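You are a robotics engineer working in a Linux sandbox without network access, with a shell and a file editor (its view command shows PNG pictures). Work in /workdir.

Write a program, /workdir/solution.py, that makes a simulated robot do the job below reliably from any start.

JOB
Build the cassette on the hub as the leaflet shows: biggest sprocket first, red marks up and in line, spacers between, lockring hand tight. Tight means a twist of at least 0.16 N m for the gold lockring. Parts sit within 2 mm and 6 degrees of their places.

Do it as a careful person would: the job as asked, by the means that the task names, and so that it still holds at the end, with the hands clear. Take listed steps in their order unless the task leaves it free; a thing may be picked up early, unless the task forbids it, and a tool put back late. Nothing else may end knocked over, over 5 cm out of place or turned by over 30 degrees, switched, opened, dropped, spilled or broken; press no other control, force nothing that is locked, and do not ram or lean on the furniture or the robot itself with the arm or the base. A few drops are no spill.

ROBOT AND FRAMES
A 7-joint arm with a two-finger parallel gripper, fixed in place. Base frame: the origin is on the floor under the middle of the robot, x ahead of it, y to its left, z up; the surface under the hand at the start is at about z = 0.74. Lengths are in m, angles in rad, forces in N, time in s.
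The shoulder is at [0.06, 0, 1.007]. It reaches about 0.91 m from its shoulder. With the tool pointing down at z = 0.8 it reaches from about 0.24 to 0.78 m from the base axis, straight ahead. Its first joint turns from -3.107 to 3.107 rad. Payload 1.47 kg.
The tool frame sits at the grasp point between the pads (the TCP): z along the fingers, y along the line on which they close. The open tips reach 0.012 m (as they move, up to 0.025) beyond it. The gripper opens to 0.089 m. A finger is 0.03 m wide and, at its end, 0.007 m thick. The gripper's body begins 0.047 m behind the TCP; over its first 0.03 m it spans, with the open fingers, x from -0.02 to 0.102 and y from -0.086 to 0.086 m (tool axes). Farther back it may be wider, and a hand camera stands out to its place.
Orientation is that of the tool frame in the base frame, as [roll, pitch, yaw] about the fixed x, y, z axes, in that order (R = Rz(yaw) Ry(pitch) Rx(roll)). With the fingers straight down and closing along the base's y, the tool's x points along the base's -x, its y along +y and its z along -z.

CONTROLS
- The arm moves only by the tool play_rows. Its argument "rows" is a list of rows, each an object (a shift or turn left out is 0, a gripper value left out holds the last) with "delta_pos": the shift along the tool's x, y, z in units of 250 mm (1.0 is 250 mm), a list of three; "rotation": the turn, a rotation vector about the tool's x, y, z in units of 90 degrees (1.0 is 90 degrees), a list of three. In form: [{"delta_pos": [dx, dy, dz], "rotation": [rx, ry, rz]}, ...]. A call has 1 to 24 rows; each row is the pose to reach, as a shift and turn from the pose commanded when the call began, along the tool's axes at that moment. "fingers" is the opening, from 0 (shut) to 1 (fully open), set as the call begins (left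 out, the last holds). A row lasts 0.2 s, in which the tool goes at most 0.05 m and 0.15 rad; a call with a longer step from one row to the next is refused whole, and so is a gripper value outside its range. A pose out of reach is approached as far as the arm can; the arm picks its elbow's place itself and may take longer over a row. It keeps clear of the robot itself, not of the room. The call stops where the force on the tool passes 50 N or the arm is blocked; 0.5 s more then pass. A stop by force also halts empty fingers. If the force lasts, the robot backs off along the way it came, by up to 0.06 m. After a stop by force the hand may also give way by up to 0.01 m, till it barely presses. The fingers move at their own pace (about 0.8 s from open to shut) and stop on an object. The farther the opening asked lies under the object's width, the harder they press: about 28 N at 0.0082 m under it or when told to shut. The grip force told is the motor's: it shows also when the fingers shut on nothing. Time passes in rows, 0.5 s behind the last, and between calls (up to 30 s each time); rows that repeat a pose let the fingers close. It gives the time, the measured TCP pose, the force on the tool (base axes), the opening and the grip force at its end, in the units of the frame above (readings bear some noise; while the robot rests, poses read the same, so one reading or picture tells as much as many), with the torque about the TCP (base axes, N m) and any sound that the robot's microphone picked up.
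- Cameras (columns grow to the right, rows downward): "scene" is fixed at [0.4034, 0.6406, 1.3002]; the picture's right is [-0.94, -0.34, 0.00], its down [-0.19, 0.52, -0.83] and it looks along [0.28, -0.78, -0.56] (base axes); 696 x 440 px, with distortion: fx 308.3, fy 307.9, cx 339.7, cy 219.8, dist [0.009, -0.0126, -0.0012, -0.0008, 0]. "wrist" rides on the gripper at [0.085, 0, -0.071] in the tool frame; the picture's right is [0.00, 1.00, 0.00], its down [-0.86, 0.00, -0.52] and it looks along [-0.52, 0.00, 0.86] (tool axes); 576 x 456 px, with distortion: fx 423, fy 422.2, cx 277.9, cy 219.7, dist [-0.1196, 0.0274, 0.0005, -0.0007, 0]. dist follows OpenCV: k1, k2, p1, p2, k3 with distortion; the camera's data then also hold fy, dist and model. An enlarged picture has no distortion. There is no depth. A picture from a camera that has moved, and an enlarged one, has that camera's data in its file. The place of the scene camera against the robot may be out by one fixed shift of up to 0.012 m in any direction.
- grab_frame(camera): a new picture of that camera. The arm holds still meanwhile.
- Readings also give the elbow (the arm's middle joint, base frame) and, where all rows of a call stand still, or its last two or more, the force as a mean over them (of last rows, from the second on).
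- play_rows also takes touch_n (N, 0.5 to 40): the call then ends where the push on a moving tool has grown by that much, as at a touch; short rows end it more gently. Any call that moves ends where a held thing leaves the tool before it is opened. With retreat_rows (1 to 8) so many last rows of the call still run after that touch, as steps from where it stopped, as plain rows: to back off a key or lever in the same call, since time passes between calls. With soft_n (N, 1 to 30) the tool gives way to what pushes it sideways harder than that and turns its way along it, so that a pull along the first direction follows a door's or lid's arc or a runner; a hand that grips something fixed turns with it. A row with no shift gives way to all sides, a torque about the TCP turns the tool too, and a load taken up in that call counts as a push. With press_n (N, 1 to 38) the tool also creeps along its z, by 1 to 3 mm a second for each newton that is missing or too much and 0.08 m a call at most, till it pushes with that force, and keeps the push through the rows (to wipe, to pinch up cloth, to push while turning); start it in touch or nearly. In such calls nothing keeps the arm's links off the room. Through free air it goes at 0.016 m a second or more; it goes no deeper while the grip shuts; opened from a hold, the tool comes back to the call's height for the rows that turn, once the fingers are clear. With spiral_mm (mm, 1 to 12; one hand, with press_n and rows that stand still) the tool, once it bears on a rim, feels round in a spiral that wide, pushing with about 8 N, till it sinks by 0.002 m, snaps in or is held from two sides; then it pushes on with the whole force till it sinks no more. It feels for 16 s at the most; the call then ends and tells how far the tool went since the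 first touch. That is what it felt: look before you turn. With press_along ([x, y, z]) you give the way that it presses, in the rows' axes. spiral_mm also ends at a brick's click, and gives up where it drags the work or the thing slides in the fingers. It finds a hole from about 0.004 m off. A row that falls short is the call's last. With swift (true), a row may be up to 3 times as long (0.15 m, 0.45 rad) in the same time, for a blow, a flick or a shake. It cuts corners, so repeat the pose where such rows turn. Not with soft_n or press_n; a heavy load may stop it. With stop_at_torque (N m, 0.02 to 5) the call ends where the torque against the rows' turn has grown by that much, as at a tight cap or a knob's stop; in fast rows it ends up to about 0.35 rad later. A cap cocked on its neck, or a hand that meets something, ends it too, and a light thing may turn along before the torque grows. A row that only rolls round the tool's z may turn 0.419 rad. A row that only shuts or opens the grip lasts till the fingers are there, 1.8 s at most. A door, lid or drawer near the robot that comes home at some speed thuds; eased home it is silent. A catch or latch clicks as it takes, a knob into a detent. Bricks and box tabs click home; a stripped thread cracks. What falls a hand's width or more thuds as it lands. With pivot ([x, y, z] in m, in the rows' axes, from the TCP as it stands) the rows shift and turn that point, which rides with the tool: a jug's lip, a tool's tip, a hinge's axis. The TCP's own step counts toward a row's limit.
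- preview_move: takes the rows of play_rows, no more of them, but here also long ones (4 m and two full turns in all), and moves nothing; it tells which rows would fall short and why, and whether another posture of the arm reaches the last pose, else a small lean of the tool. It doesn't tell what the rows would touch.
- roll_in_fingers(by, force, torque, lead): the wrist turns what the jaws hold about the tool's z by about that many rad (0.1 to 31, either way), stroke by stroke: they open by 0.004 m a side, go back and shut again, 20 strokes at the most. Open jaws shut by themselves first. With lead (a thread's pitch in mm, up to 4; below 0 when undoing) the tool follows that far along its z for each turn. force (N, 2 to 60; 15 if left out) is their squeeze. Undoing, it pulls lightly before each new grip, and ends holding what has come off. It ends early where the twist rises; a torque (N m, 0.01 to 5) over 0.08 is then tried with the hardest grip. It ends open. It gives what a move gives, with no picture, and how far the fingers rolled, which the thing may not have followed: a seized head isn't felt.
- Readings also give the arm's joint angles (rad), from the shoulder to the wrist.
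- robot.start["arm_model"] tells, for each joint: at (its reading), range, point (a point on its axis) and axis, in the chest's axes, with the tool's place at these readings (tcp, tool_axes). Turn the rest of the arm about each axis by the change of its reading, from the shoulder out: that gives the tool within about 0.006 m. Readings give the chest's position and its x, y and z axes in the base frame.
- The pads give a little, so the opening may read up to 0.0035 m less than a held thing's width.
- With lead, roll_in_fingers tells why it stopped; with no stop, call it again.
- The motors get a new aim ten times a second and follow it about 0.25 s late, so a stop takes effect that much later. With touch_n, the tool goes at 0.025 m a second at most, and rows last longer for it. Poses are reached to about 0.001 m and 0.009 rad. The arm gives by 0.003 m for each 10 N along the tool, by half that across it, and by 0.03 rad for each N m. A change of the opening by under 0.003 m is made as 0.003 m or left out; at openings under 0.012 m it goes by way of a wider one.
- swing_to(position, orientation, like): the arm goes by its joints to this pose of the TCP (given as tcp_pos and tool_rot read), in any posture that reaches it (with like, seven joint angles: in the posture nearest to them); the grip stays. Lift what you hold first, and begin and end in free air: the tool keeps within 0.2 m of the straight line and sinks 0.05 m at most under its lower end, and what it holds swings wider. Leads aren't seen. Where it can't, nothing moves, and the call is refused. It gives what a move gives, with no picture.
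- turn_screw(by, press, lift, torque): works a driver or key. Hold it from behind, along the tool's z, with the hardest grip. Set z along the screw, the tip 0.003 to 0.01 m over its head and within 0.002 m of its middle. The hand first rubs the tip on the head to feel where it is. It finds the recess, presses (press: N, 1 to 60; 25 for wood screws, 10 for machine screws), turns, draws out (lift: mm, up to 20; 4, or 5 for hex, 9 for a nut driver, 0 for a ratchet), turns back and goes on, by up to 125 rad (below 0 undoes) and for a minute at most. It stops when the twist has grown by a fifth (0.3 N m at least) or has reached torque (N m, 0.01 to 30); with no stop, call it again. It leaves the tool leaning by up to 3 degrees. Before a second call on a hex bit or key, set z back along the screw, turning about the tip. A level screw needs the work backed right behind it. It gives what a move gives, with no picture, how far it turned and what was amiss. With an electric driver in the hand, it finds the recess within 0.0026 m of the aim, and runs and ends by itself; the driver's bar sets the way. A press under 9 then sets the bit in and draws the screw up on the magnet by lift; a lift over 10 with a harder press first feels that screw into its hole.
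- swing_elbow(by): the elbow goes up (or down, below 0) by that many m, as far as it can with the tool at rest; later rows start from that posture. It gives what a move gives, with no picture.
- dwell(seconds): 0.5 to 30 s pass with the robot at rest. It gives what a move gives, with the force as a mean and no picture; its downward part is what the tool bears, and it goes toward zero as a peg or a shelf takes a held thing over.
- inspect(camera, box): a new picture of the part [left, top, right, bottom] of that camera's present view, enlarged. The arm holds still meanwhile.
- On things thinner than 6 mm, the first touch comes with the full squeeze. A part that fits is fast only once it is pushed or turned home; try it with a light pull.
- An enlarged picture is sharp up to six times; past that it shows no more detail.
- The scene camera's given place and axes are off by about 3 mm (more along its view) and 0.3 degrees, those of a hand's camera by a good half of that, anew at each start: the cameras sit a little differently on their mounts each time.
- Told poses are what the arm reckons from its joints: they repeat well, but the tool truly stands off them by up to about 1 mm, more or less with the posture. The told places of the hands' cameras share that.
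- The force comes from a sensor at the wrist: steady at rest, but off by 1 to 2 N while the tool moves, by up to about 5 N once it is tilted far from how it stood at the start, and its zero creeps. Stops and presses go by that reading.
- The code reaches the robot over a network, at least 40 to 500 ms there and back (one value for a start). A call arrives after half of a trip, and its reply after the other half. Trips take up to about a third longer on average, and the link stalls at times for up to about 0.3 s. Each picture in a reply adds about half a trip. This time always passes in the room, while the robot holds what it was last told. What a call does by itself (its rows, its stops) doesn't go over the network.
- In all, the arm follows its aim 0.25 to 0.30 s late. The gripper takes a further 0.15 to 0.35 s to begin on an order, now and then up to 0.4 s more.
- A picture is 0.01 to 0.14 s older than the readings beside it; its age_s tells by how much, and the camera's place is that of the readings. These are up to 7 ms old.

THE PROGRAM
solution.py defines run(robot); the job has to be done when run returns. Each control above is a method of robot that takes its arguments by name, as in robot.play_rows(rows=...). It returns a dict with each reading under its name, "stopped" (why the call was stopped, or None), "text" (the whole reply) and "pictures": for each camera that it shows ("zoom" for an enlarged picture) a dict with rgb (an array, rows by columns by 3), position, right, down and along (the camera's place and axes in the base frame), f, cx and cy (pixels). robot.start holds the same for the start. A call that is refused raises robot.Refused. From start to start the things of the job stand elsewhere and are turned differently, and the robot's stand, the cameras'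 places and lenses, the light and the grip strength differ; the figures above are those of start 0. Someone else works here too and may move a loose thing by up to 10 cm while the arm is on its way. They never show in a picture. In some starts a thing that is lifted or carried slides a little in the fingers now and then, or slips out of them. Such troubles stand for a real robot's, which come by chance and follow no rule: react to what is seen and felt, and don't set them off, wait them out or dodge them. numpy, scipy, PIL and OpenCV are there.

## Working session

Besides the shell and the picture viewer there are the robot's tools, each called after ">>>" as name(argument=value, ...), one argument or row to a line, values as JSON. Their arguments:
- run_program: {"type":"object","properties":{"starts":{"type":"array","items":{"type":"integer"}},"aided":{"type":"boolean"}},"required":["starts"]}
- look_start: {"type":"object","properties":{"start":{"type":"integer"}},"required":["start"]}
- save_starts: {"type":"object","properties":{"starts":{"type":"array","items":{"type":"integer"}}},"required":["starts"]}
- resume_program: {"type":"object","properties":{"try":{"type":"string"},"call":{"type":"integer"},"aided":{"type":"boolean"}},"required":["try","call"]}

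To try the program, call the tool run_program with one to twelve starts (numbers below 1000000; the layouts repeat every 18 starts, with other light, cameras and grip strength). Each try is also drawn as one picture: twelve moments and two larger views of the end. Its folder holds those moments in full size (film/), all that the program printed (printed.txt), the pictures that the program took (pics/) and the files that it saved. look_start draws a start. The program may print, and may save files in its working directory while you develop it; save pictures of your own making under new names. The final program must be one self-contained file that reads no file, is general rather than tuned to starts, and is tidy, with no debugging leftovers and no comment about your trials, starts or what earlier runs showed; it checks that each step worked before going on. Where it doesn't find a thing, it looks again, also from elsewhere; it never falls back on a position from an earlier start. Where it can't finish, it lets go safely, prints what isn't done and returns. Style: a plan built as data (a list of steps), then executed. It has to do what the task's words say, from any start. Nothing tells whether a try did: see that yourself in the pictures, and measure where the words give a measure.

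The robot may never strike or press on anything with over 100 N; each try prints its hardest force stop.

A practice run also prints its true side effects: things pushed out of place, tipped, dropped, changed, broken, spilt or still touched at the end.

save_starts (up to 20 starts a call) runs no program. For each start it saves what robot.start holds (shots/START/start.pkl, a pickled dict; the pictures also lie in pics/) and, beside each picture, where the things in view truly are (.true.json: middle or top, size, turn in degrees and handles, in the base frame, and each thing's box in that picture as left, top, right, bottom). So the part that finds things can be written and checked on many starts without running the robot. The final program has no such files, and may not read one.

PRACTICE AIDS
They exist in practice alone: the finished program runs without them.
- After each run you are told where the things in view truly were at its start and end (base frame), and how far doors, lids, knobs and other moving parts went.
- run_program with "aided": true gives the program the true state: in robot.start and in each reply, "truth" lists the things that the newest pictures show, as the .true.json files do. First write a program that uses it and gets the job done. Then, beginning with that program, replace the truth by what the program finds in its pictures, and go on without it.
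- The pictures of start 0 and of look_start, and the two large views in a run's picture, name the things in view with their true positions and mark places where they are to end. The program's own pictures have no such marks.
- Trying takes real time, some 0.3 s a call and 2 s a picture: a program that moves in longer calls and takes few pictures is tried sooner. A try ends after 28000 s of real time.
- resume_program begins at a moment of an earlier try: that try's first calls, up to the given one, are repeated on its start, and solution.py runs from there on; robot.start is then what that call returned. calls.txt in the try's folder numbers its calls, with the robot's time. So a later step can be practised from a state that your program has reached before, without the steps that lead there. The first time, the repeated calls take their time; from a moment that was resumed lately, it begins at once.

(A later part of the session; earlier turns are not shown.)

View /workdir/my/wrist0.png

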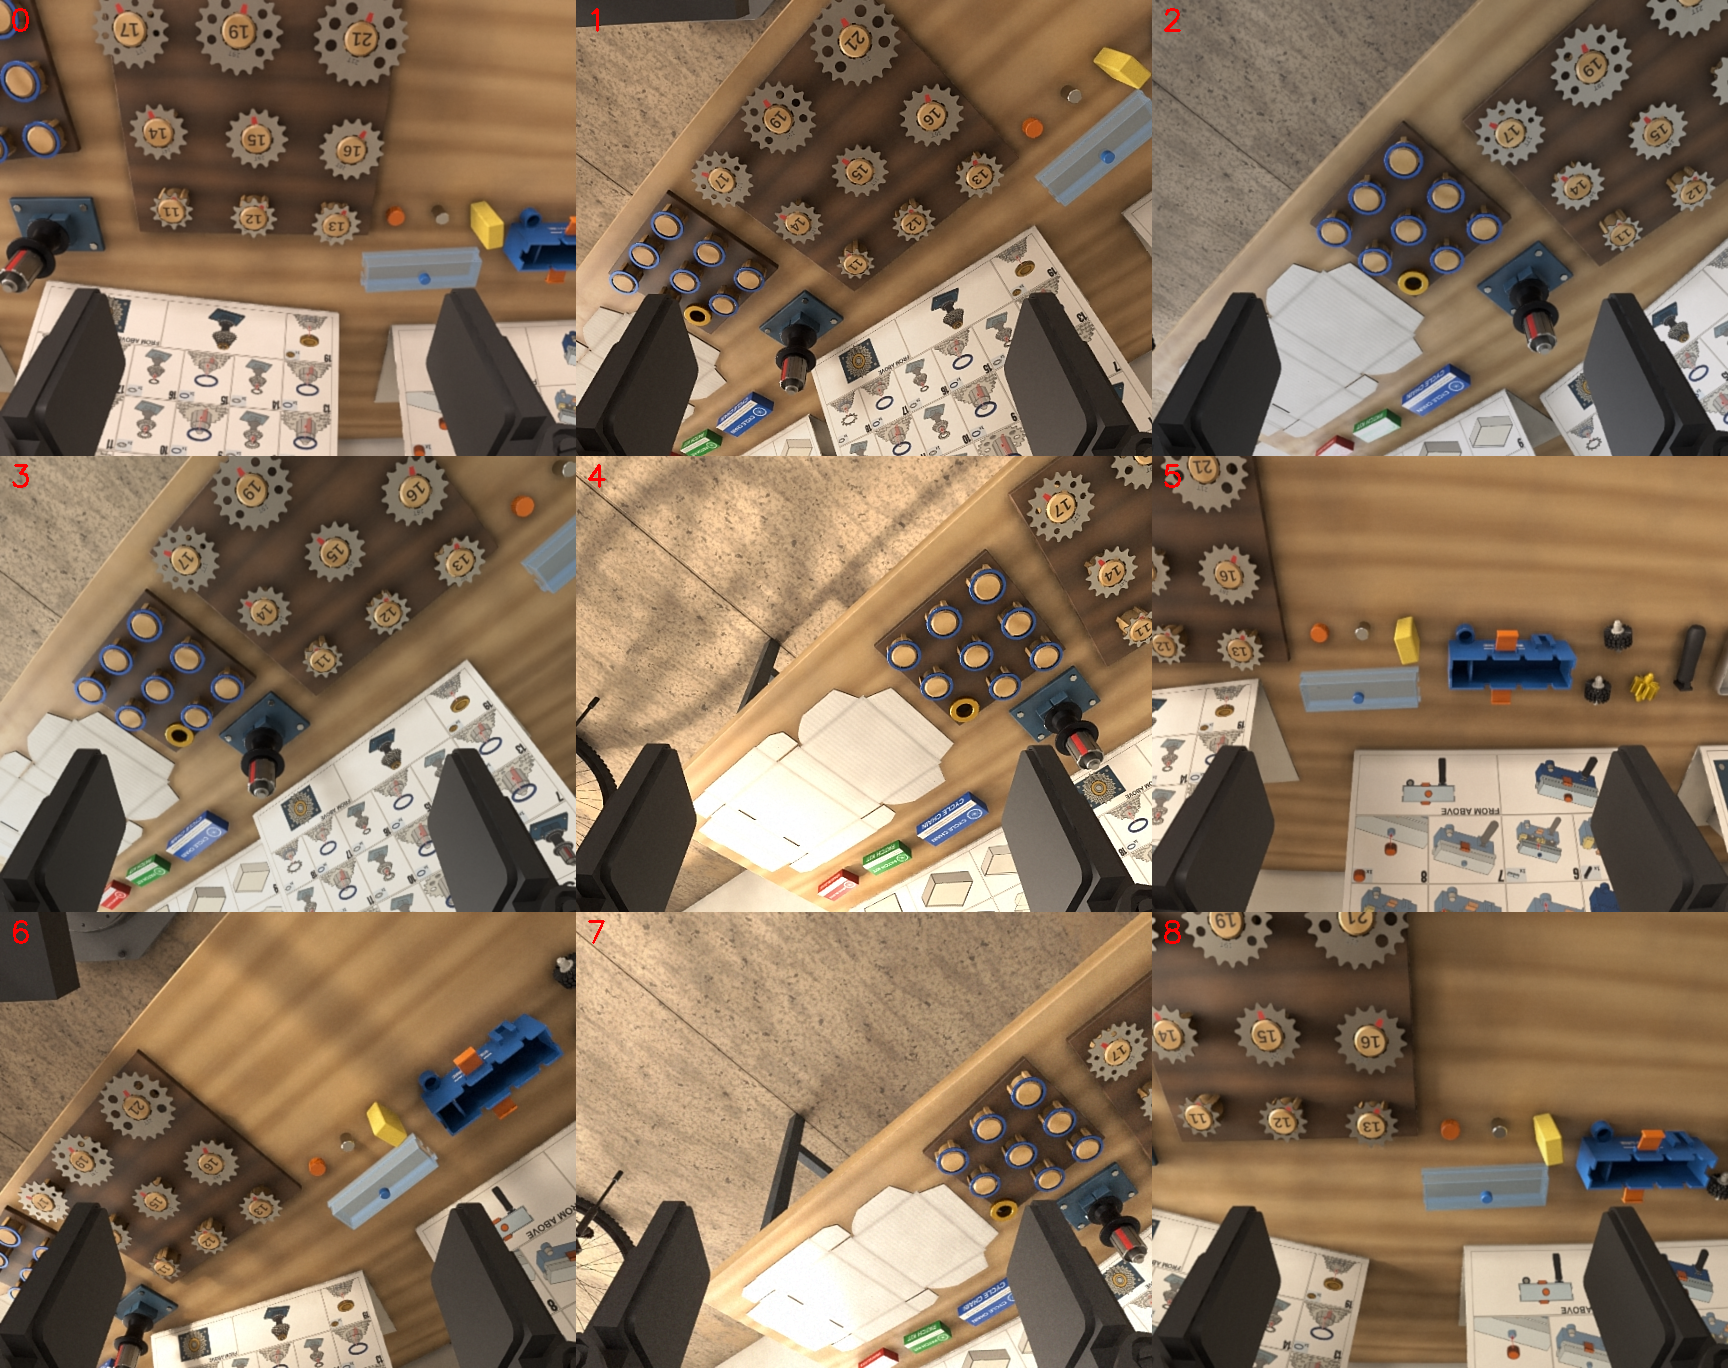

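View /workdir/my/wrist1.png

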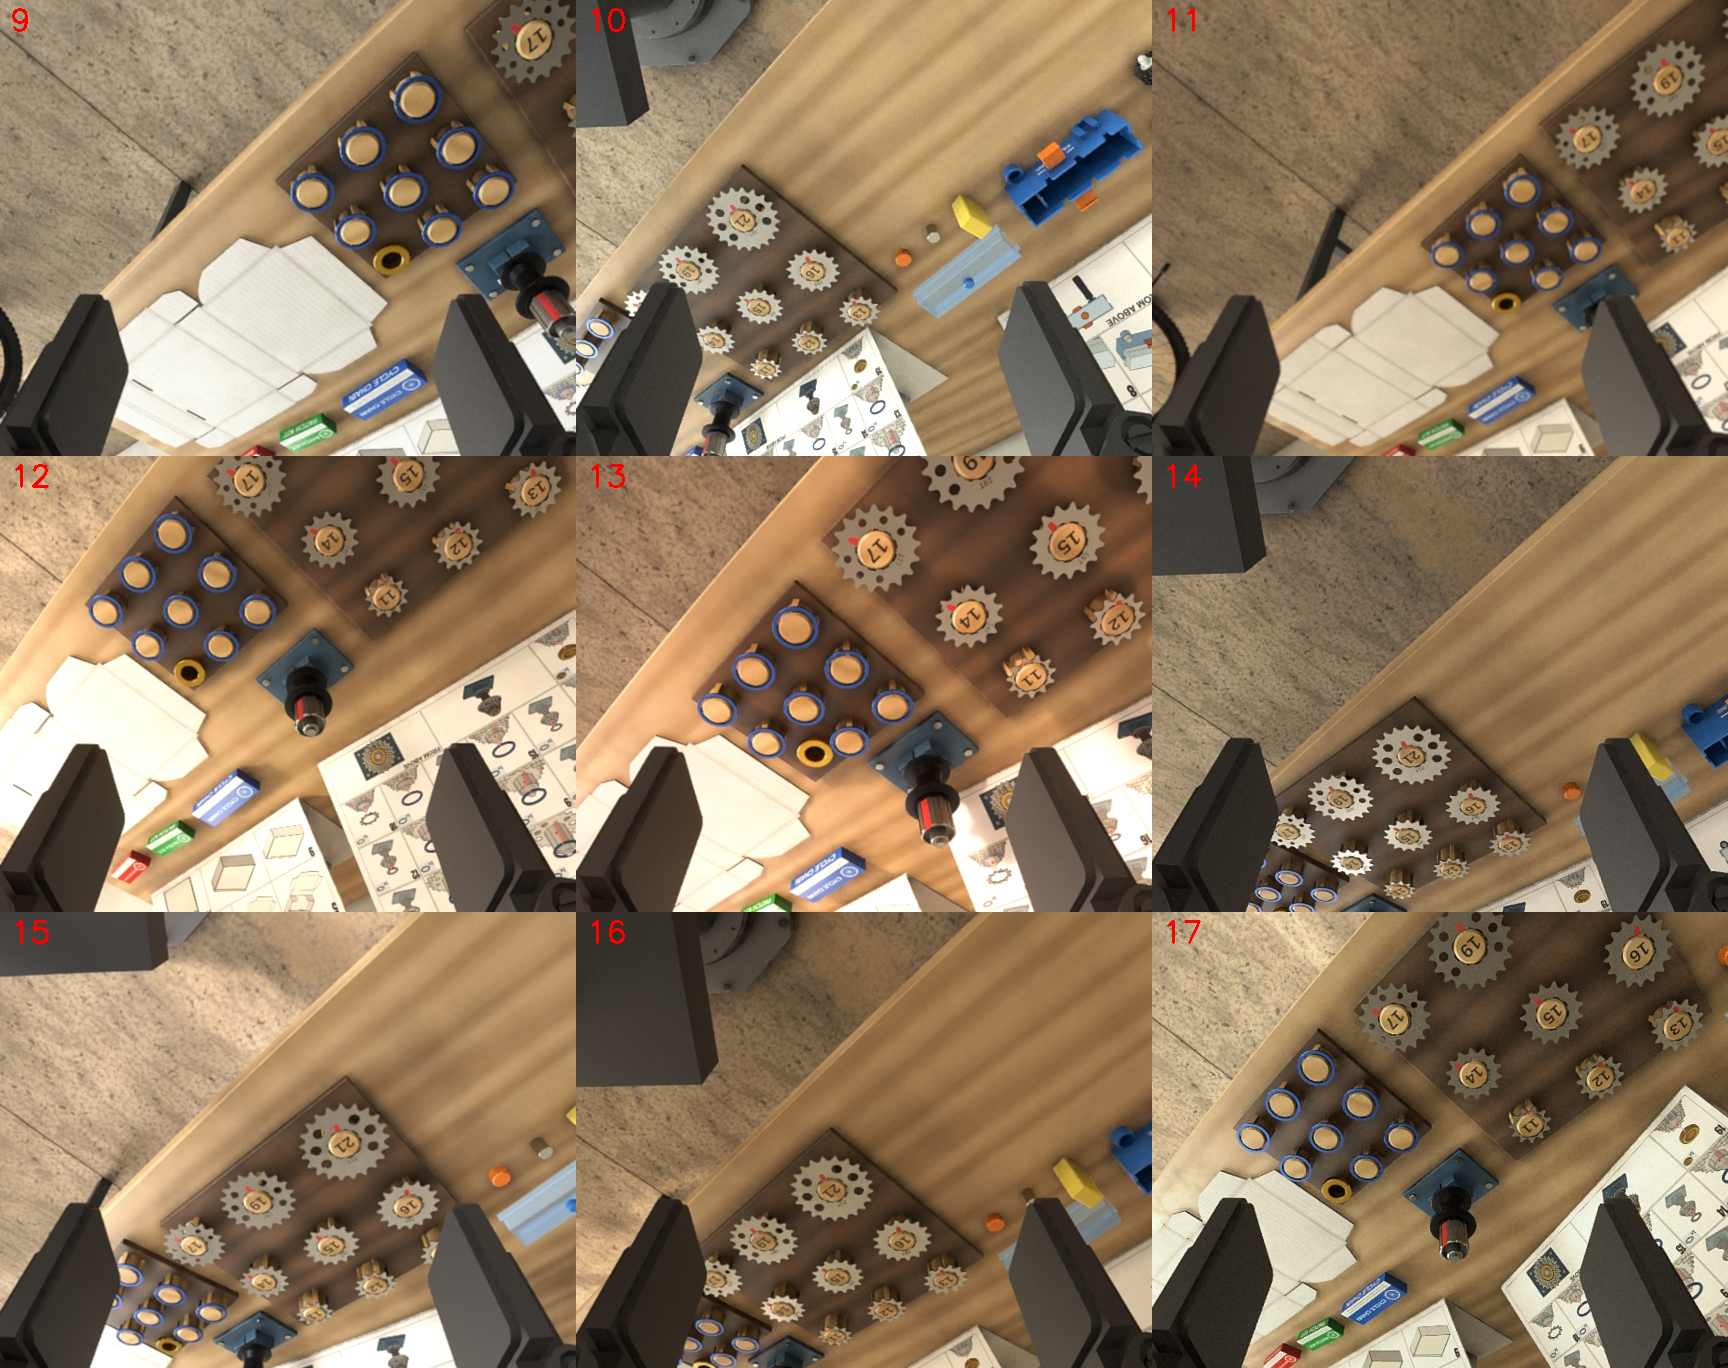

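View /workdir/my/scene0.png

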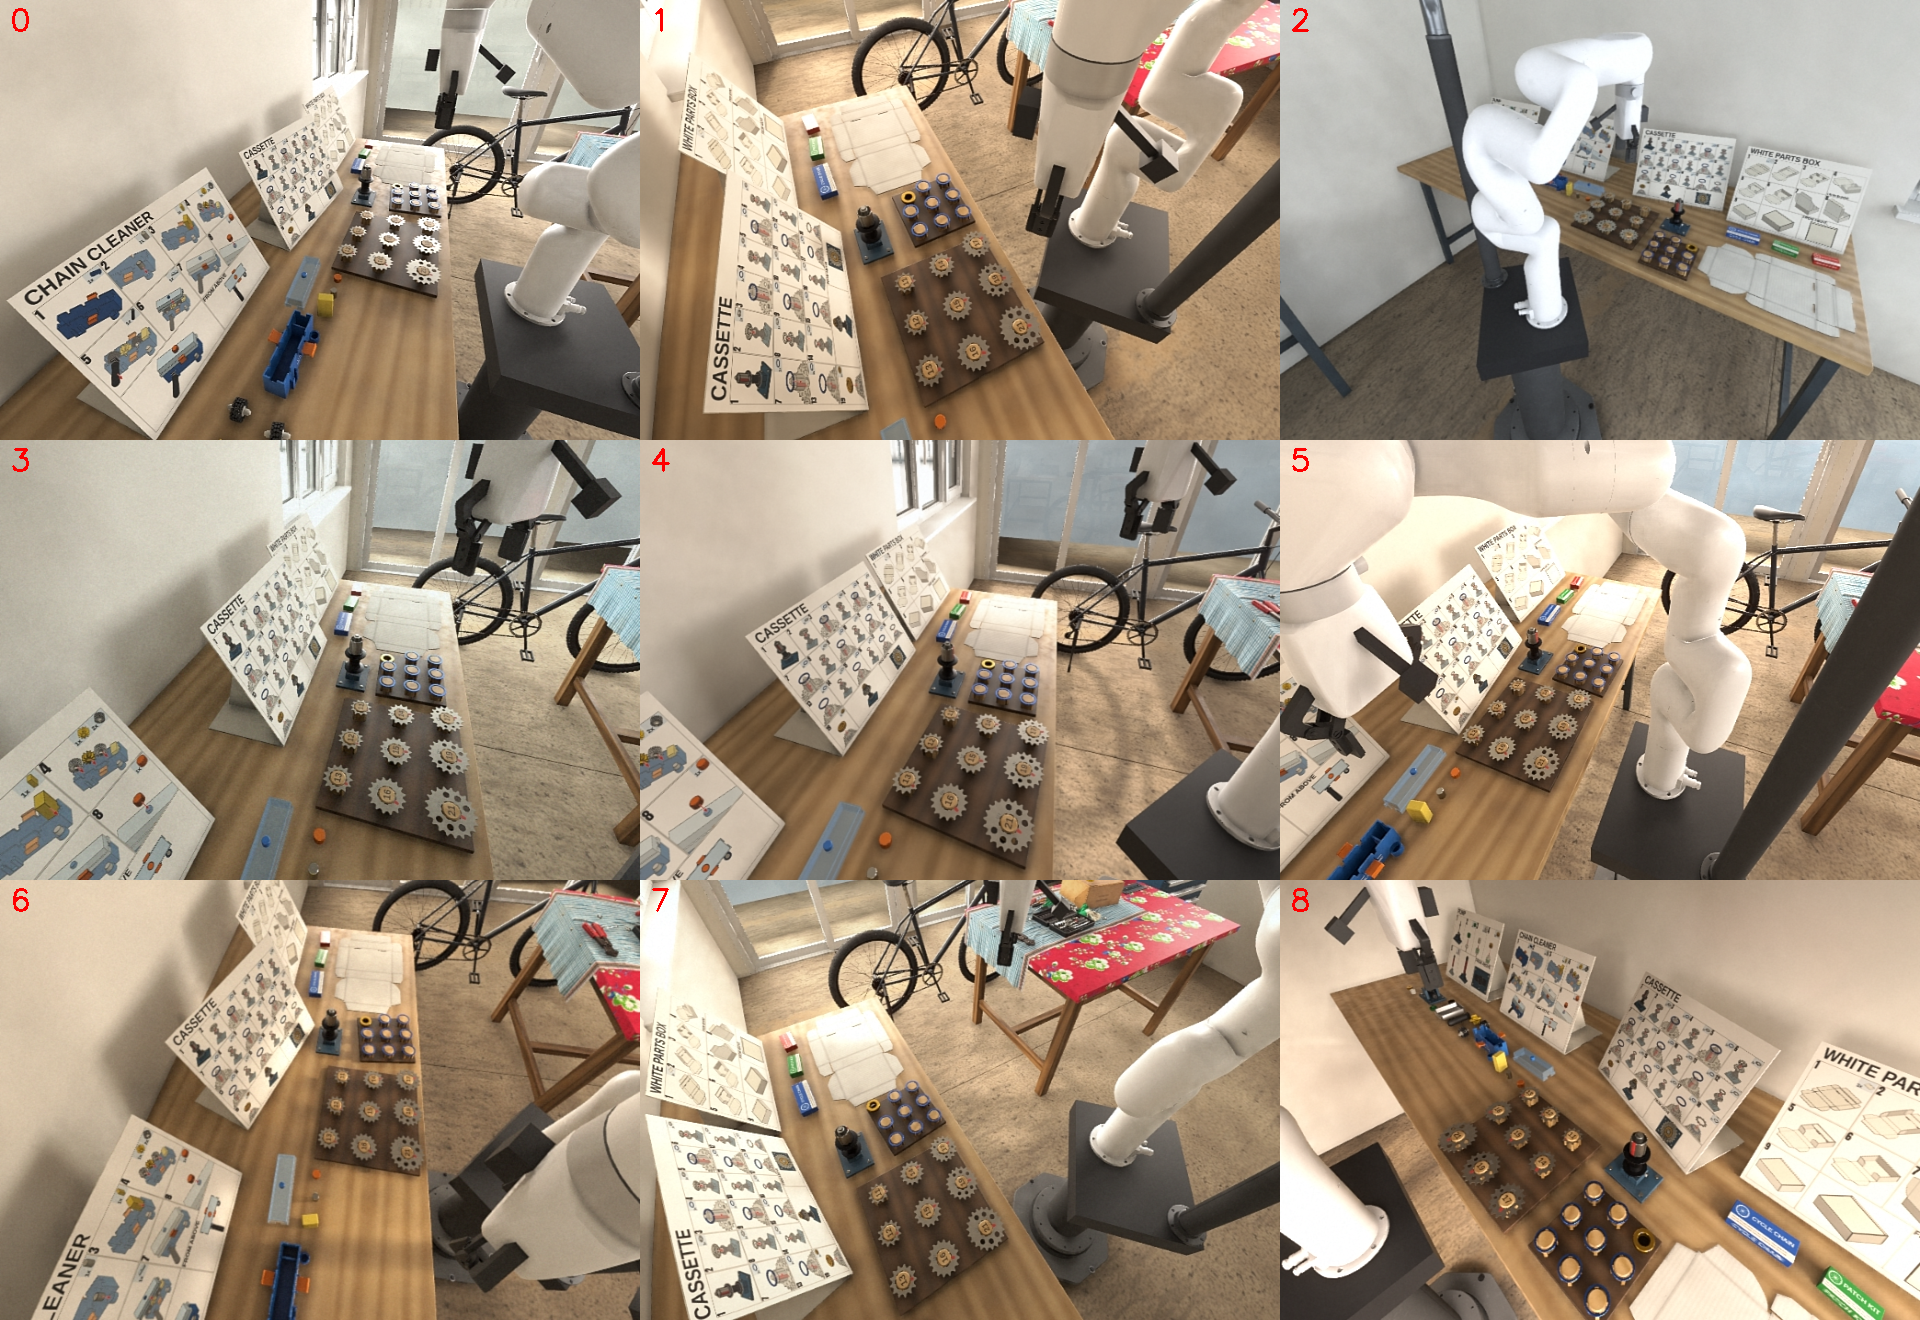

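```bash
cd /workdir; cat > my/lib.py <<'EOF'
import numpy as np, cv2, time, pickle
from scipy.spatial.transform import Rotation as Rot

def rot_of(rpy): return Rot.from_euler('xyz', rpy).as_matrix()
def down(yaw, pitch=0.0):
    # yaw: heading of the camera's forward direction; pitch>0 tilts the fingers forward
    return Rot.from_euler('z', yaw).as_matrix() @ Rot.from_euler('y', -pitch).as_matrix() @ np.diag([-1.,1.,-1.])

class Arm:
    def __init__(s, robot):
        s.r=robot; s.last=robot.start; s.sync()
    def sync(s):
        s.p=np.array(s.last['tcp_pos'],float); s.R=rot_of(s.last['tool_rot'])
    def rows(s, poses):
        return [dict(delta_pos=list(map(float,s.R.T@(p-s.p)/0.25)), rotation=list(map(float,Rot.from_matrix(s.R.T@R).as_rotvec()/(np.pi/2)))) for p,R in poses]
    def go(s,p,R=None,step=0.045,astep=0.14,hold=0,**kw):
        p=np.array(p,float); R=s.R if R is None else R
        rv=Rot.from_matrix(s.R.T@R).as_rotvec()
        n=max(1,int(np.ceil(max(np.linalg.norm(p-s.p)/step,np.linalg.norm(rv)/astep))))
        poses=[(s.p+(p-s.p)*(i/n), s.R@Rot.from_rotvec(rv*i/n).as_matrix()) for i in range(1,n+1)]+[(p,R)]*hold
        while poses:
            ch,poses=poses[:24],poses[24:]
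            t=time.time()
            s.last=s.r.play_rows(rows=s.rows(ch),**kw)
            if s.last['stopped']:
                print('STOP',s.last['stopped']); s.sync(); return s.last
            s.p,s.R=ch[-1]
        return s.last
    def show(s,tag=''):
        l=s.last
        print(tag,'t',l['clock'],'p',l['tcp_pos'],'cmd',np.round(s.p,4),'rot',l['tool_rot'],'F',l['force'],'T',l['torque'],'w',l['gripper_width'],'g',l['grasp_force'],'q',l['joint angles'],l['stopped'])
def save(name,pic):
    cv2.imwrite(name+'.png',pic['rgb'][:,:,::-1]); pickle.dump(dict(pic),open(name+'.pkl','wb'))
EOF
cat > my/e1.py <<'EOF'
def run(robot):
    a=Arm(robot)
    print(robot.start.get('truth'))
    t=time.time(); r=a.go([0.40,-0.13,1.08],down(0,0.45)); print(time.time()-t); print(r['text']); print(r.keys(), r['pictures'].keys())
    t=time.time(); r=robot.grab_frame(camera='wrist'); print(time.time()-t); save('leaf',r['pictures']['wrist']); print(r['text'])
    for i,box in enumerate([[90,60,290,220],[280,60,480,220],[90,200,290,360],[280,200,480,360]]):
        r=robot.inspect(camera='wrist',box=box); save(f'leaf{i}',r['pictures']['zoom'])
    print(r['text'], {k:(v if k!='rgb' else v.shape) for k,v in r['pictures']['zoom'].items()})
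    a.go([0.47,-0.30,1.0],down(0,0)); a.show()
    r=robot.grab_frame(camera='wrist'); save('hub',r['pictures']['wrist'])
    a.go([0.42,-0.38,0.92],down(0,0)); a.show()
    r=robot.grab_frame(camera='wrist'); save('sp',r['pictures']['wrist'])
    a.go([0.326,0.022,0.86],down(0,0)); a.show()
    r=robot.grab_frame(camera='wrist'); save('s21',r['pictures']['wrist'])
    a.go([0.50,-0.17,0.86],down(0,0)); a.show()
    r=robot.grab_frame(camera='wrist'); save('s11',r['pictures']['wrist'])
EOF
cat my/lib.py my/e1.py > solution.py
```

```text
(no output)
```

>>> run_program(
  starts=[0],
  aided=true,
)

```text
start 0: the program ran to its end; ended at 16 s after 14 calls; force stops 0; side effects: none; picture: runs/003_start0/film.png
truly, at the start (base frame, m): twenty-one tooth sprocket middle [0.326, 0.022, 0.777], turned -108.0 degrees; blue spacer middle [0.298, -0.326, 0.771], turned -85.0 degrees; nineteen tooth sprocket middle [0.32, -0.092, 0.777], turned -105.0 degrees; blue spacer middle [0.304, -0.389, 0.771], turned -85.0 degrees; seventeen tooth sprocket middle [0.316, -0.194, 0.777], turned -69.0 degrees; blue spacer middle [0.31, -0.453, 0.771], turned -85.0 degrees; sixteen tooth sprocket middle [0.438, 0.022, 0.777], turned -120.0 degrees; blue spacer middle [0.362, -0.32, 0.771], turned -85.0 degrees; fifteen tooth sprocket middle [0.426, -0.078, 0.777], turned -84.0 degrees; blue spacer middle [0.368, -0.383, 0.771], turned -85.0 degrees; fourteen tooth sprocket middle [0.418, -0.18, 0.777], turned -75.0 degrees; blue spacer middle [0.374, -0.447, 0.771], turned -85.0 degrees; thirteen tooth sprocket middle [0.532, 0.012, 0.777], turned -113.0 degrees; blue spacer middle [0.426, -0.314, 0.771], turned -85.0 degrees; twelve tooth sprocket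 middle [0.522, -0.084, 0.777], turned -122.0 degrees; blue spacer middle [0.432, -0.377, 0.771], turned -85.0 degrees
truly, at the end (base frame, m): twenty-one tooth sprocket middle [0.326, 0.022, 0.777], turned -108.0 degrees; blue spacer middle [0.298, -0.326, 0.771], turned -85.0 degrees; nineteen tooth sprocket middle [0.32, -0.092, 0.777], turned -105.0 degrees; blue spacer middle [0.304, -0.389, 0.771], turned -85.0 degrees; seventeen tooth sprocket middle [0.316, -0.194, 0.777], turned -69.0 degrees; blue spacer middle [0.31, -0.453, 0.771], turned -85.0 degrees; sixteen tooth sprocket middle [0.438, 0.022, 0.777], turned -120.0 degrees; blue spacer middle [0.362, -0.32, 0.771], turned -85.0 degrees; fifteen tooth sprocket middle [0.426, -0.078, 0.777], turned -84.0 degrees; blue spacer middle [0.368, -0.383, 0.771], turned -85.0 degrees; fourteen tooth sprocket middle [0.418, -0.18, 0.777], turned -75.0 degrees; blue spacer middle [0.374, -0.447, 0.771], turned -85.0 degrees; thirteen tooth sprocket middle [0.532, 0.012, 0.777], turned -113.0 degrees; blue spacer middle [0.426, -0.314, 0.771], turned -85.0 degrees; twelve tooth sprocket middle [0.522, -0.084, 0.777], turned -122.0 degrees; blue spacer middle [0.432, -0.377, 0.771], turned -85.0 degrees
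': [0.041, 0.041, 0.003], 'yaw': -85.0, 'tilt': 0, 'foot_top_z': [0.77, 0.773]}, {'name': 'thirteen tooth sprocket', 'centre': [0.532, 0.012, 0.777], 'size': [0.055, 0.055, 0.002], 'yaw': -113.0, 'tilt': 0, 'foot_top_z': [0.776, 0.778]}, {'name': 'blue spacer', 'centre': [0.426, -0.314, 0.771], 'size': [0.041, 0.041, 0.003], 'yaw': -85.0, 'tilt': 0, 'foot_top_z': [0.77, 0.773]}, {'name': 'twelve tooth sprocket', 'centre': [0.522, -0.084, 0.777], 'size': [0.051, 0.051, 0.002], 'yaw': -122.0, 'tilt': 0, 'foot_top_z': [0.776, 0.778]}, {'name': 'blue spacer', 'centre': [0.432, -0.377, 0.771], 'size': [0.041, 0.041, 0.003], 'yaw': -85.0, 'tilt': 0, 'foot_top_z': [0.77, 0.773]}]
1.9175989627838135
clock: 1.5
tcp_pos: [0.4002, -0.1297, 1.0796]
tool_rot: [-3.141, 0.451, -3.136]
force: [0.0, 0.6, 0.1]
torque: [-0.07, 0.03, -0.04]
gripper_width: 0.0888
grasp_force: 0.0
joint angles: [-1.777, -1.166, 0.686, 2.379, 1.073, 1.653, 1.888]
elbow: [0.1442, 0.241, 1.16]
joints allow a turn about the tool's z of: [1.222, -2.618]
chest position: [0.0, -0.0001, 1.0071]
chest axes: [[1.0, 0.0, 0.0], [0.0, 1.0, 0.0], [0.0, 0.0, 1.0]]
dict_keys(['stopped', 'text', 'clock', 'tcp_pos', 'tool_rot', 'force', 'torque', 'gripper_width', 'grasp_force', 'joint angles', 'elbow', "joints allow a turn about the tool's z of", 'chest position', 'chest axes', 'truth', 'pictures']) dict_keys([])
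1.2323095798492432
taken
2.72 times; it has an f, cx and cy of its own {'position': array([ 0.2928, -0.1297,  1.1065]), 'right': array([-0.0037,  1.    , -0.0018]), 'down': array([0.546 , 0.0035, 0.8378]), 'along': array([ 0.8378,  0.0022, -0.546 ]), 'f': 1152.5, 'cx': -2.2, 'cy': 55.3, 'age_s': 0.035, 'rgb': (454, 576, 3)}
 t 6.3 p [0.4707, -0.3002, 0.9997] cmd [ 0.47 -0.3   1.  ] rot [3.136, 0.002, -3.138] F [0.2, 0.0, -0.2] T [0.0, 0.02, 0.0] w 0.0888 g 0.0 q [-2.578, -0.869, 1.442, 1.747, 0.862, 1.559, 1.915] None
 t 8.4 p [0.421, -0.3796, 0.9199] cmd [ 0.42 -0.38  0.92] rot [3.136, 0.002, -3.138] F [-0.1, 0.0, 0.2] T [-0.01, -0.03, -0.01] w 0.0888 g 0.0 q [-2.808, -0.906, 1.611, 1.831, 0.932, 1.386, 1.717] None
 t 12.1 p [0.3259, 0.0226, 0.8604] cmd [0.326 0.022 0.86 ] rot [-3.14, 0.004, -3.142] F [0.1, 0.2, -0.1] T [-0.03, 0.02, 0.0] w 0.0888 g 0.1 q [-1.164, -1.431, 1.154, 2.772, 1.134, 1.583, 2.314] None
 t 15.1 p [0.5006, -0.1706, 0.8598] cmd [ 0.5  -0.17  0.86] rot [3.14, 0.0, -3.14] F [0.2, 0.0, 0.2] T [0.0, 0.03, -0.01] w 0.0888 g 0.1 q [-2.215, -1.134, 1.517, 2.087, 1.164, 1.405, 2.0] None
```

```bash
cd /workdir; ls -R runs/003_start0; cat runs/003_start0/calls.txt; head -c 600 runs/003_start0/printed.txt
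```

```text
runs/003_start0:
calls.txt
film
film.png
hub.pkl
hub.png
leaf.pkl
leaf.png
leaf0.pkl
leaf0.png
leaf1.pkl
leaf1.png
leaf2.pkl
leaf2.png
leaf3.pkl
leaf3.png
pics
printed.txt
s11.pkl
s11.png
s21.pkl
s21.png
solution.py
sp.pkl
sp.png

runs/003_start0/film:
00_0s.png
01_0s.png
02_6s.png
03_6s.png
04_6s.png
05_6s.png
06_12s.png
07_12s.png
08_12s.png
09_12s.png
10_16s.png
11_16s.png

runs/003_start0/pics:
000_scene.json
000_scene.png
000_wrist.json
000_wrist.png
002_wrist.json
002_wrist.png
003_zoom.json
003_zoom.png
004_zoom.json
004_zoom.png
005_zoom.json
005_zoom.png
006_zoom.json
006_zoom.png
009_wrist.json
009_wrist.png
011_wrist.json
011_wrist.png
014_wrist.json
014_wrist.png
016_wrist.json
016_wrist.png
1 1.5 s play_rows
2 1.9 s grab_frame
3 2.4 s inspect
4 3.0 s inspect
5 3.5 s inspect
6 4.1 s inspect
7 6.3 s play_rows
8 6.7 s grab_frame
9 8.4 s play_rows
10 8.7 s grab_frame
11 12.1 s play_rows
12 12.5 s grab_frame
13 15.1 s play_rows
14 15.5 s grab_frame
[{'name': 'twenty-one tooth sprocket', 'centre': [0.326, 0.022, 0.777], 'size': [0.087, 0.087, 0.002], 'yaw': -108.0, 'tilt': 0, 'foot_top_z': [0.776, 0.778]}, {'name': 'blue spacer', 'centre': [0.298, -0.326, 0.771], 'size': [0.041, 0.041, 0.003], 'yaw': -85.0, 'tilt': 0, 'foot_top_z': [0.77, 0.773]}, {'name': 'nineteen tooth sprocket', 'centre': [0.32, -0.092, 0.777], 'size': [0.079, 0.079, 0.002], 'yaw': -105.0, 'tilt': 0, 'foot_top_z': [0.776, 0.778]}, {'name': 'blue spacer', 'centre': [0.304, -0.389, 0.771], 'size': [0.041, 0.041, 0.003], 'yaw': -85.0, 'tilt': 0, 'foot_top_z': [0.77, 0.77
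```

View /workdir/runs/003_start0/film.png

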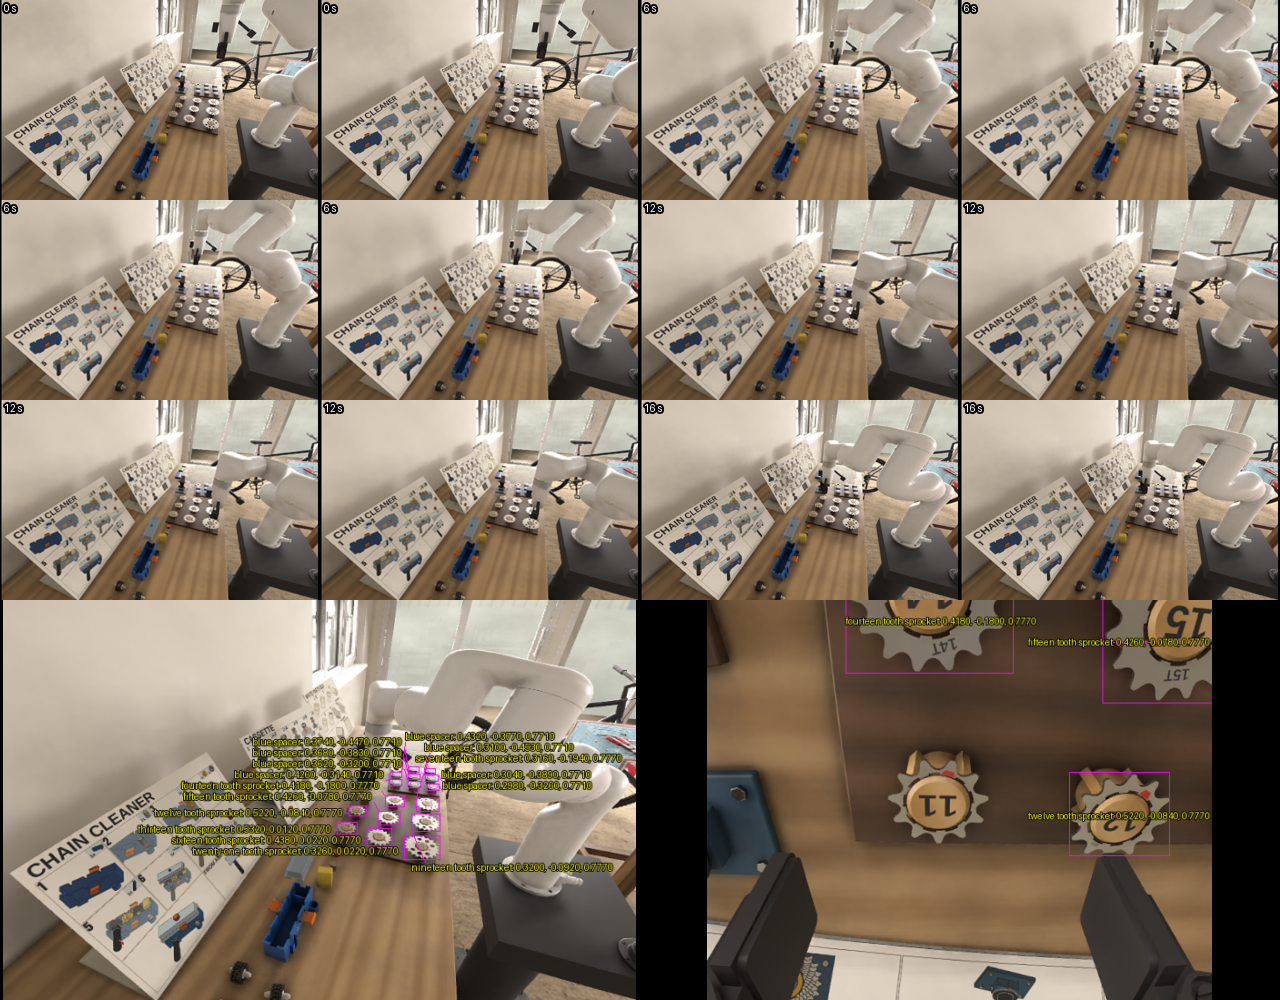

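```bash
cd /workdir; cat > my/mont.py <<'EOF'
import sys, cv2, numpy as np
out=sys.argv[1]; cols=int(sys.argv[2]); scale=float(sys.argv[3]); files=sys.argv[4:]
ims=[]
for f in files:
    im=cv2.imread(f)
    if scale!=1: im=cv2.resize(im,None,fx=scale,fy=scale,interpolation=cv2.INTER_CUBIC if scale>1 else cv2.INTER_AREA)
    cv2.putText(im,f.split('/')[-1][:-4],(5,16),0,0.5,(0,255,0),1); ims.append(im)
H=max(i.shape[0] for i in ims); W=max(i.shape[1] for i in ims)
rows=(len(ims)+cols-1)//cols
M=np.zeros((rows*H,cols*W,3),np.uint8)
for k,im in enumerate(ims): M[k//cols*H:k//cols*H+im.shape[0],k%cols*W:k%cols*W+im.shape[1]]=im
cv2.imwrite(out,M)
EOF
R=runs/003_start0; python3 my/mont.py my/m.png 3 1 $R/leaf.png $R/hub.png $R/sp.png $R/s21.png $R/s11.png $R/leaf3.png
```

```text
(no output)
```

View /workdir/my/m.png

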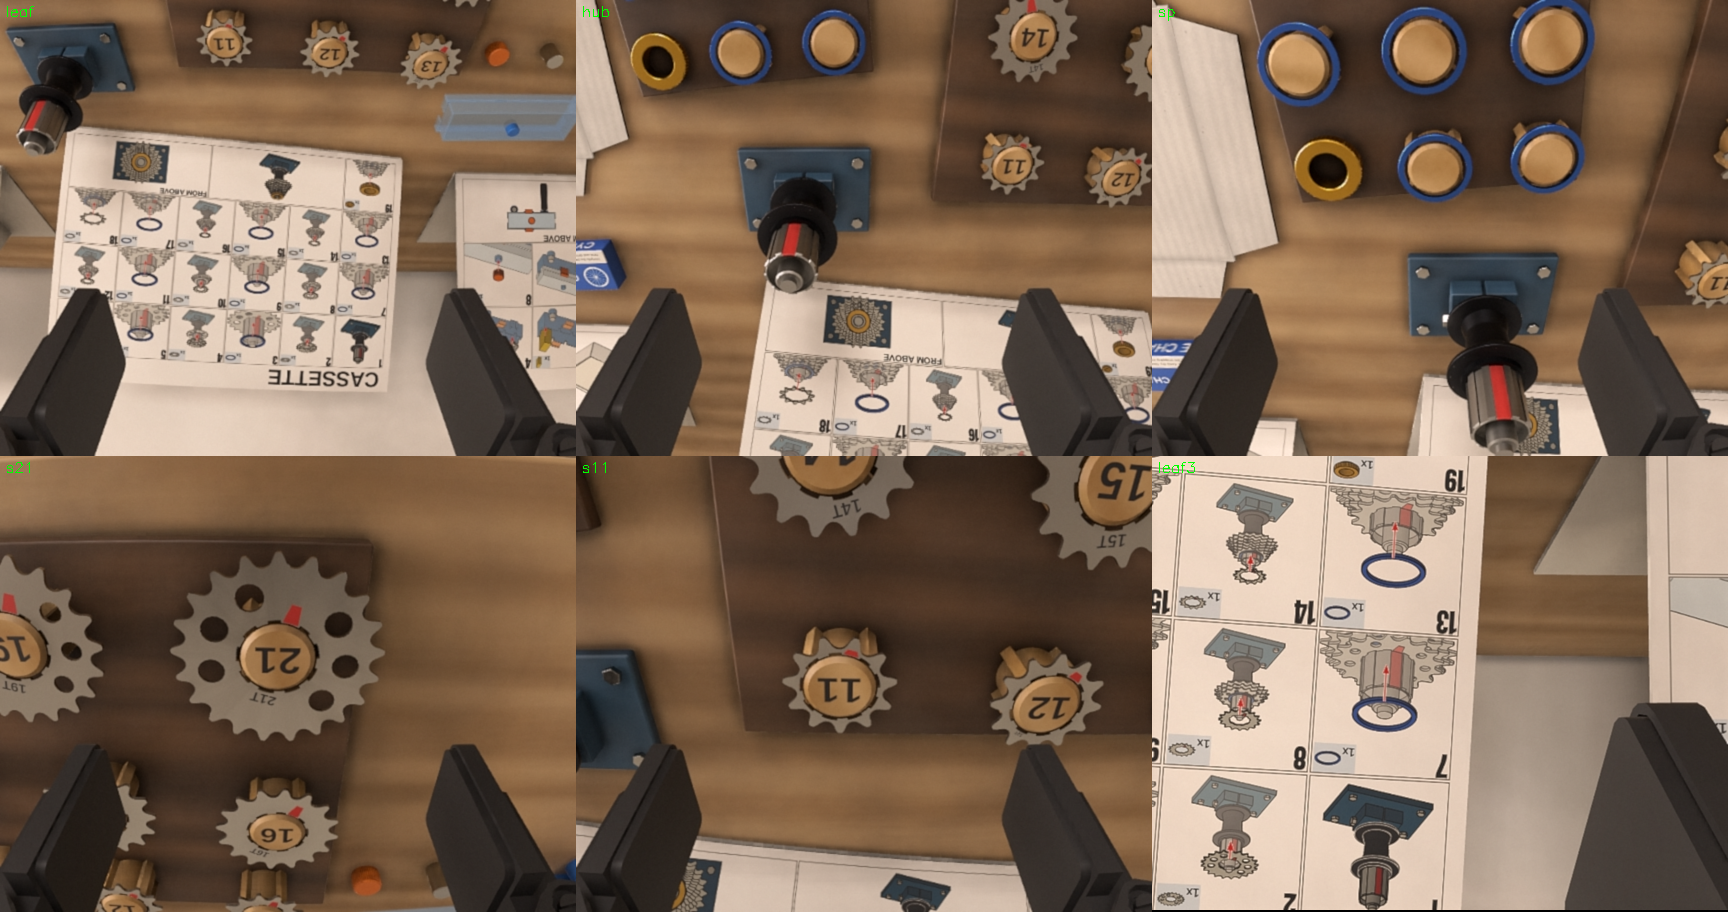

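```bash
cd /workdir; cat >> my/lib.py <<'EOF'

def cam_axes(p): return np.array([p['right'],p['down'],p['along']],float)
def cam_K(p): return np.array([[p['f'],0,p['cx']],[0,p.get('fy',p['f']),p['cy']],[0,0,1.]])
def project(p,X):
    X=np.atleast_2d(np.asarray(X,float)); c=(X-p['position'])@cam_axes(p).T
    x,y=c[:,0]/c[:,2],c[:,1]/c[:,2]
    if p.get('dist') is not None:
        k1,k2,p1,p2,k3=p['dist']; r2=x*x+y*y; g=1+k1*r2+k2*r2*r2+k3*r2**3
        x,y=x*g+2*p1*x*y+p2*(r2+2*x*x), y*g+p1*(r2+2*y*y)+2*p2*x*y
    return np.c_[p['f']*x+p['cx'],p.get('fy',p['f'])*y+p['cy']]
def rays(p,uv):
    uv=np.atleast_2d(np.asarray(uv,float))
    d=np.zeros(5) if p.get('dist') is None else np.asarray(p['dist'],float)
    n=cv2.undistortPointsIter(uv[:,None,:],cam_K(p),d,None,None,(3,50,1e-9))[:,0]
    v=np.c_[n,np.ones(len(n))]@cam_axes(p); return v/np.linalg.norm(v,axis=1)[:,None]
def on_plane(p,uv,z):
    v=rays(p,uv); return p['position']+v*((z-p['position'][2])/v[:,2])[:,None]
def tri(obs):
    A=np.zeros((3,3)); b=np.zeros(3)
    for p,uv in obs:
        v=rays(p,uv)[0]; M=np.eye(3)-np.outer(v,v); A+=M; b+=M@p['position']
    return np.linalg.solve(A,b)
def load(n): return pickle.load(open(n+'.pkl','rb'))
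CAM_T=np.array([0.085,0,-0.071])
def aim(target,yaw,elev,dist):
    # tool pose whose wrist camera looks at target from dist; elev is the angle of the view under the horizon
    pitch=np.radians(58.9)-elev
    R=down(yaw,pitch); along=R@np.array([-0.517,0,0.856])
    return np.asarray(target)-along*dist-R@CAM_T,R
def zoom(robot,pic,X,k):
    u,v=project(pic,X)[0]; w,h=576/k/2,456/k/2
    u=np.clip(u,w,576-w); v=np.clip(v,h,456-h)
    return robot.inspect(camera='wrist',box=[int(round(u-w)),int(round(v-h)),int(round(u+w)),int(round(v+h))])['pictures']['zoom']
EOF
python3 -c "
import sys; sys.path.insert(0,'my')
from lib import *
R='runs/003_start0/'
L,H,S=load(R+'leaf'),load(R+'hub'),load(R+'sp')
print('axle top',tri([(L,(36,144)),(H,(790-576,281)),(S,(1503-1152,446))]))
print('lockring',tri([(H,(659-576,61)),(S,(1328-1152,169))]))
print('spacer',tri([(H,(741-576,52)),(S,(1435-1152,168))]))
print('bolt',tri([(H,(751-576,163)),(S,(1424-1152,273))]),tri([(H,(859-576,163)),(S,(1543-1152,272))]),tri([(H,(754-576,223)),(S,(1423-1152,330))]))
print('leaf corners',tri([(L,(67,127)),(H,(764-576,281)),(S,(1424-1152,376))]))
"

```

```text
axle top [ 0.55399822 -0.33887391  0.86305725]
lockring [ 0.43944627 -0.44022019  0.75909364]
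spacer [ 0.43308594 -0.37607988  0.77155277]
bolt [ 0.52369964 -0.38307029  0.75226779] [ 0.52686816 -0.29506486  0.74666252] [ 0.5778742  -0.38502068  0.75653452]
leaf corners [ 0.65086498 -0.38568268  0.74262967]
```

```bash
cd /workdir; cat > my/e2.py <<'EOF'
def run(robot):
    a=Arm(robot)
    def shot(name,X,yaw,elev,dist,k,via=None):
        p,R=aim(X,yaw,np.radians(elev),dist)
        a.go([a.p[0],a.p[1],max(a.p[2],1.0)])
        a.go([p[0],p[1],max(p[2],1.0)],R)
        a.go(p,R); a.show(name)
        pic=robot.grab_frame(camera='wrist')['pictures']['wrist']; save(name,pic)
        z=zoom(robot,pic,X,k); save(name+'z',z)
        return pic
    hub=np.array([0.554,-0.339,0.84])
    # leaflet
    a.go([0.45,-0.2,1.05],down(0,0.45))
    pic=robot.grab_frame(camera='wrist')['pictures']['wrist']; save('leaf',pic)
    for i,box in enumerate([[100,110,290,260],[270,110,460,260],[100,240,290,390],[270,240,460,390]]):
        r=robot.inspect(camera='wrist',box=box); save(f'leaf{i}',r['pictures']['zoom'])
    shot('hubtop',hub+[0,0,0.015],0,89,0.17,6)
    shot('hub60',hub,0,59,0.20,4)
    shot('hub25',hub,-0.3,25,0.24,4)
    shot('hub45',hub,-1.2,45,0.22,4)
    shot('lock89',[0.439,-0.440,0.76],0,85,0.17,6)
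    shot('lock35',[0.439,-0.440,0.76],-0.0,45,0.24,6)
    shot('sp',[0.432,-0.377,0.771],0,85,0.17,6)
    shot('sp35',[0.298,-0.326,0.771],-1.4,35,0.24,6)
    shot('s21',[0.326,0.022,0.777],0,80,0.17,2.3)
    shot('s11',[0.516,-0.18,0.777],0,85,0.17,4.5)
    shot('s11s',[0.516,-0.18,0.777],0,30,0.27,6)
EOF
cat my/lib.py my/e2.py > solution.py
```

```text
(no output)
```

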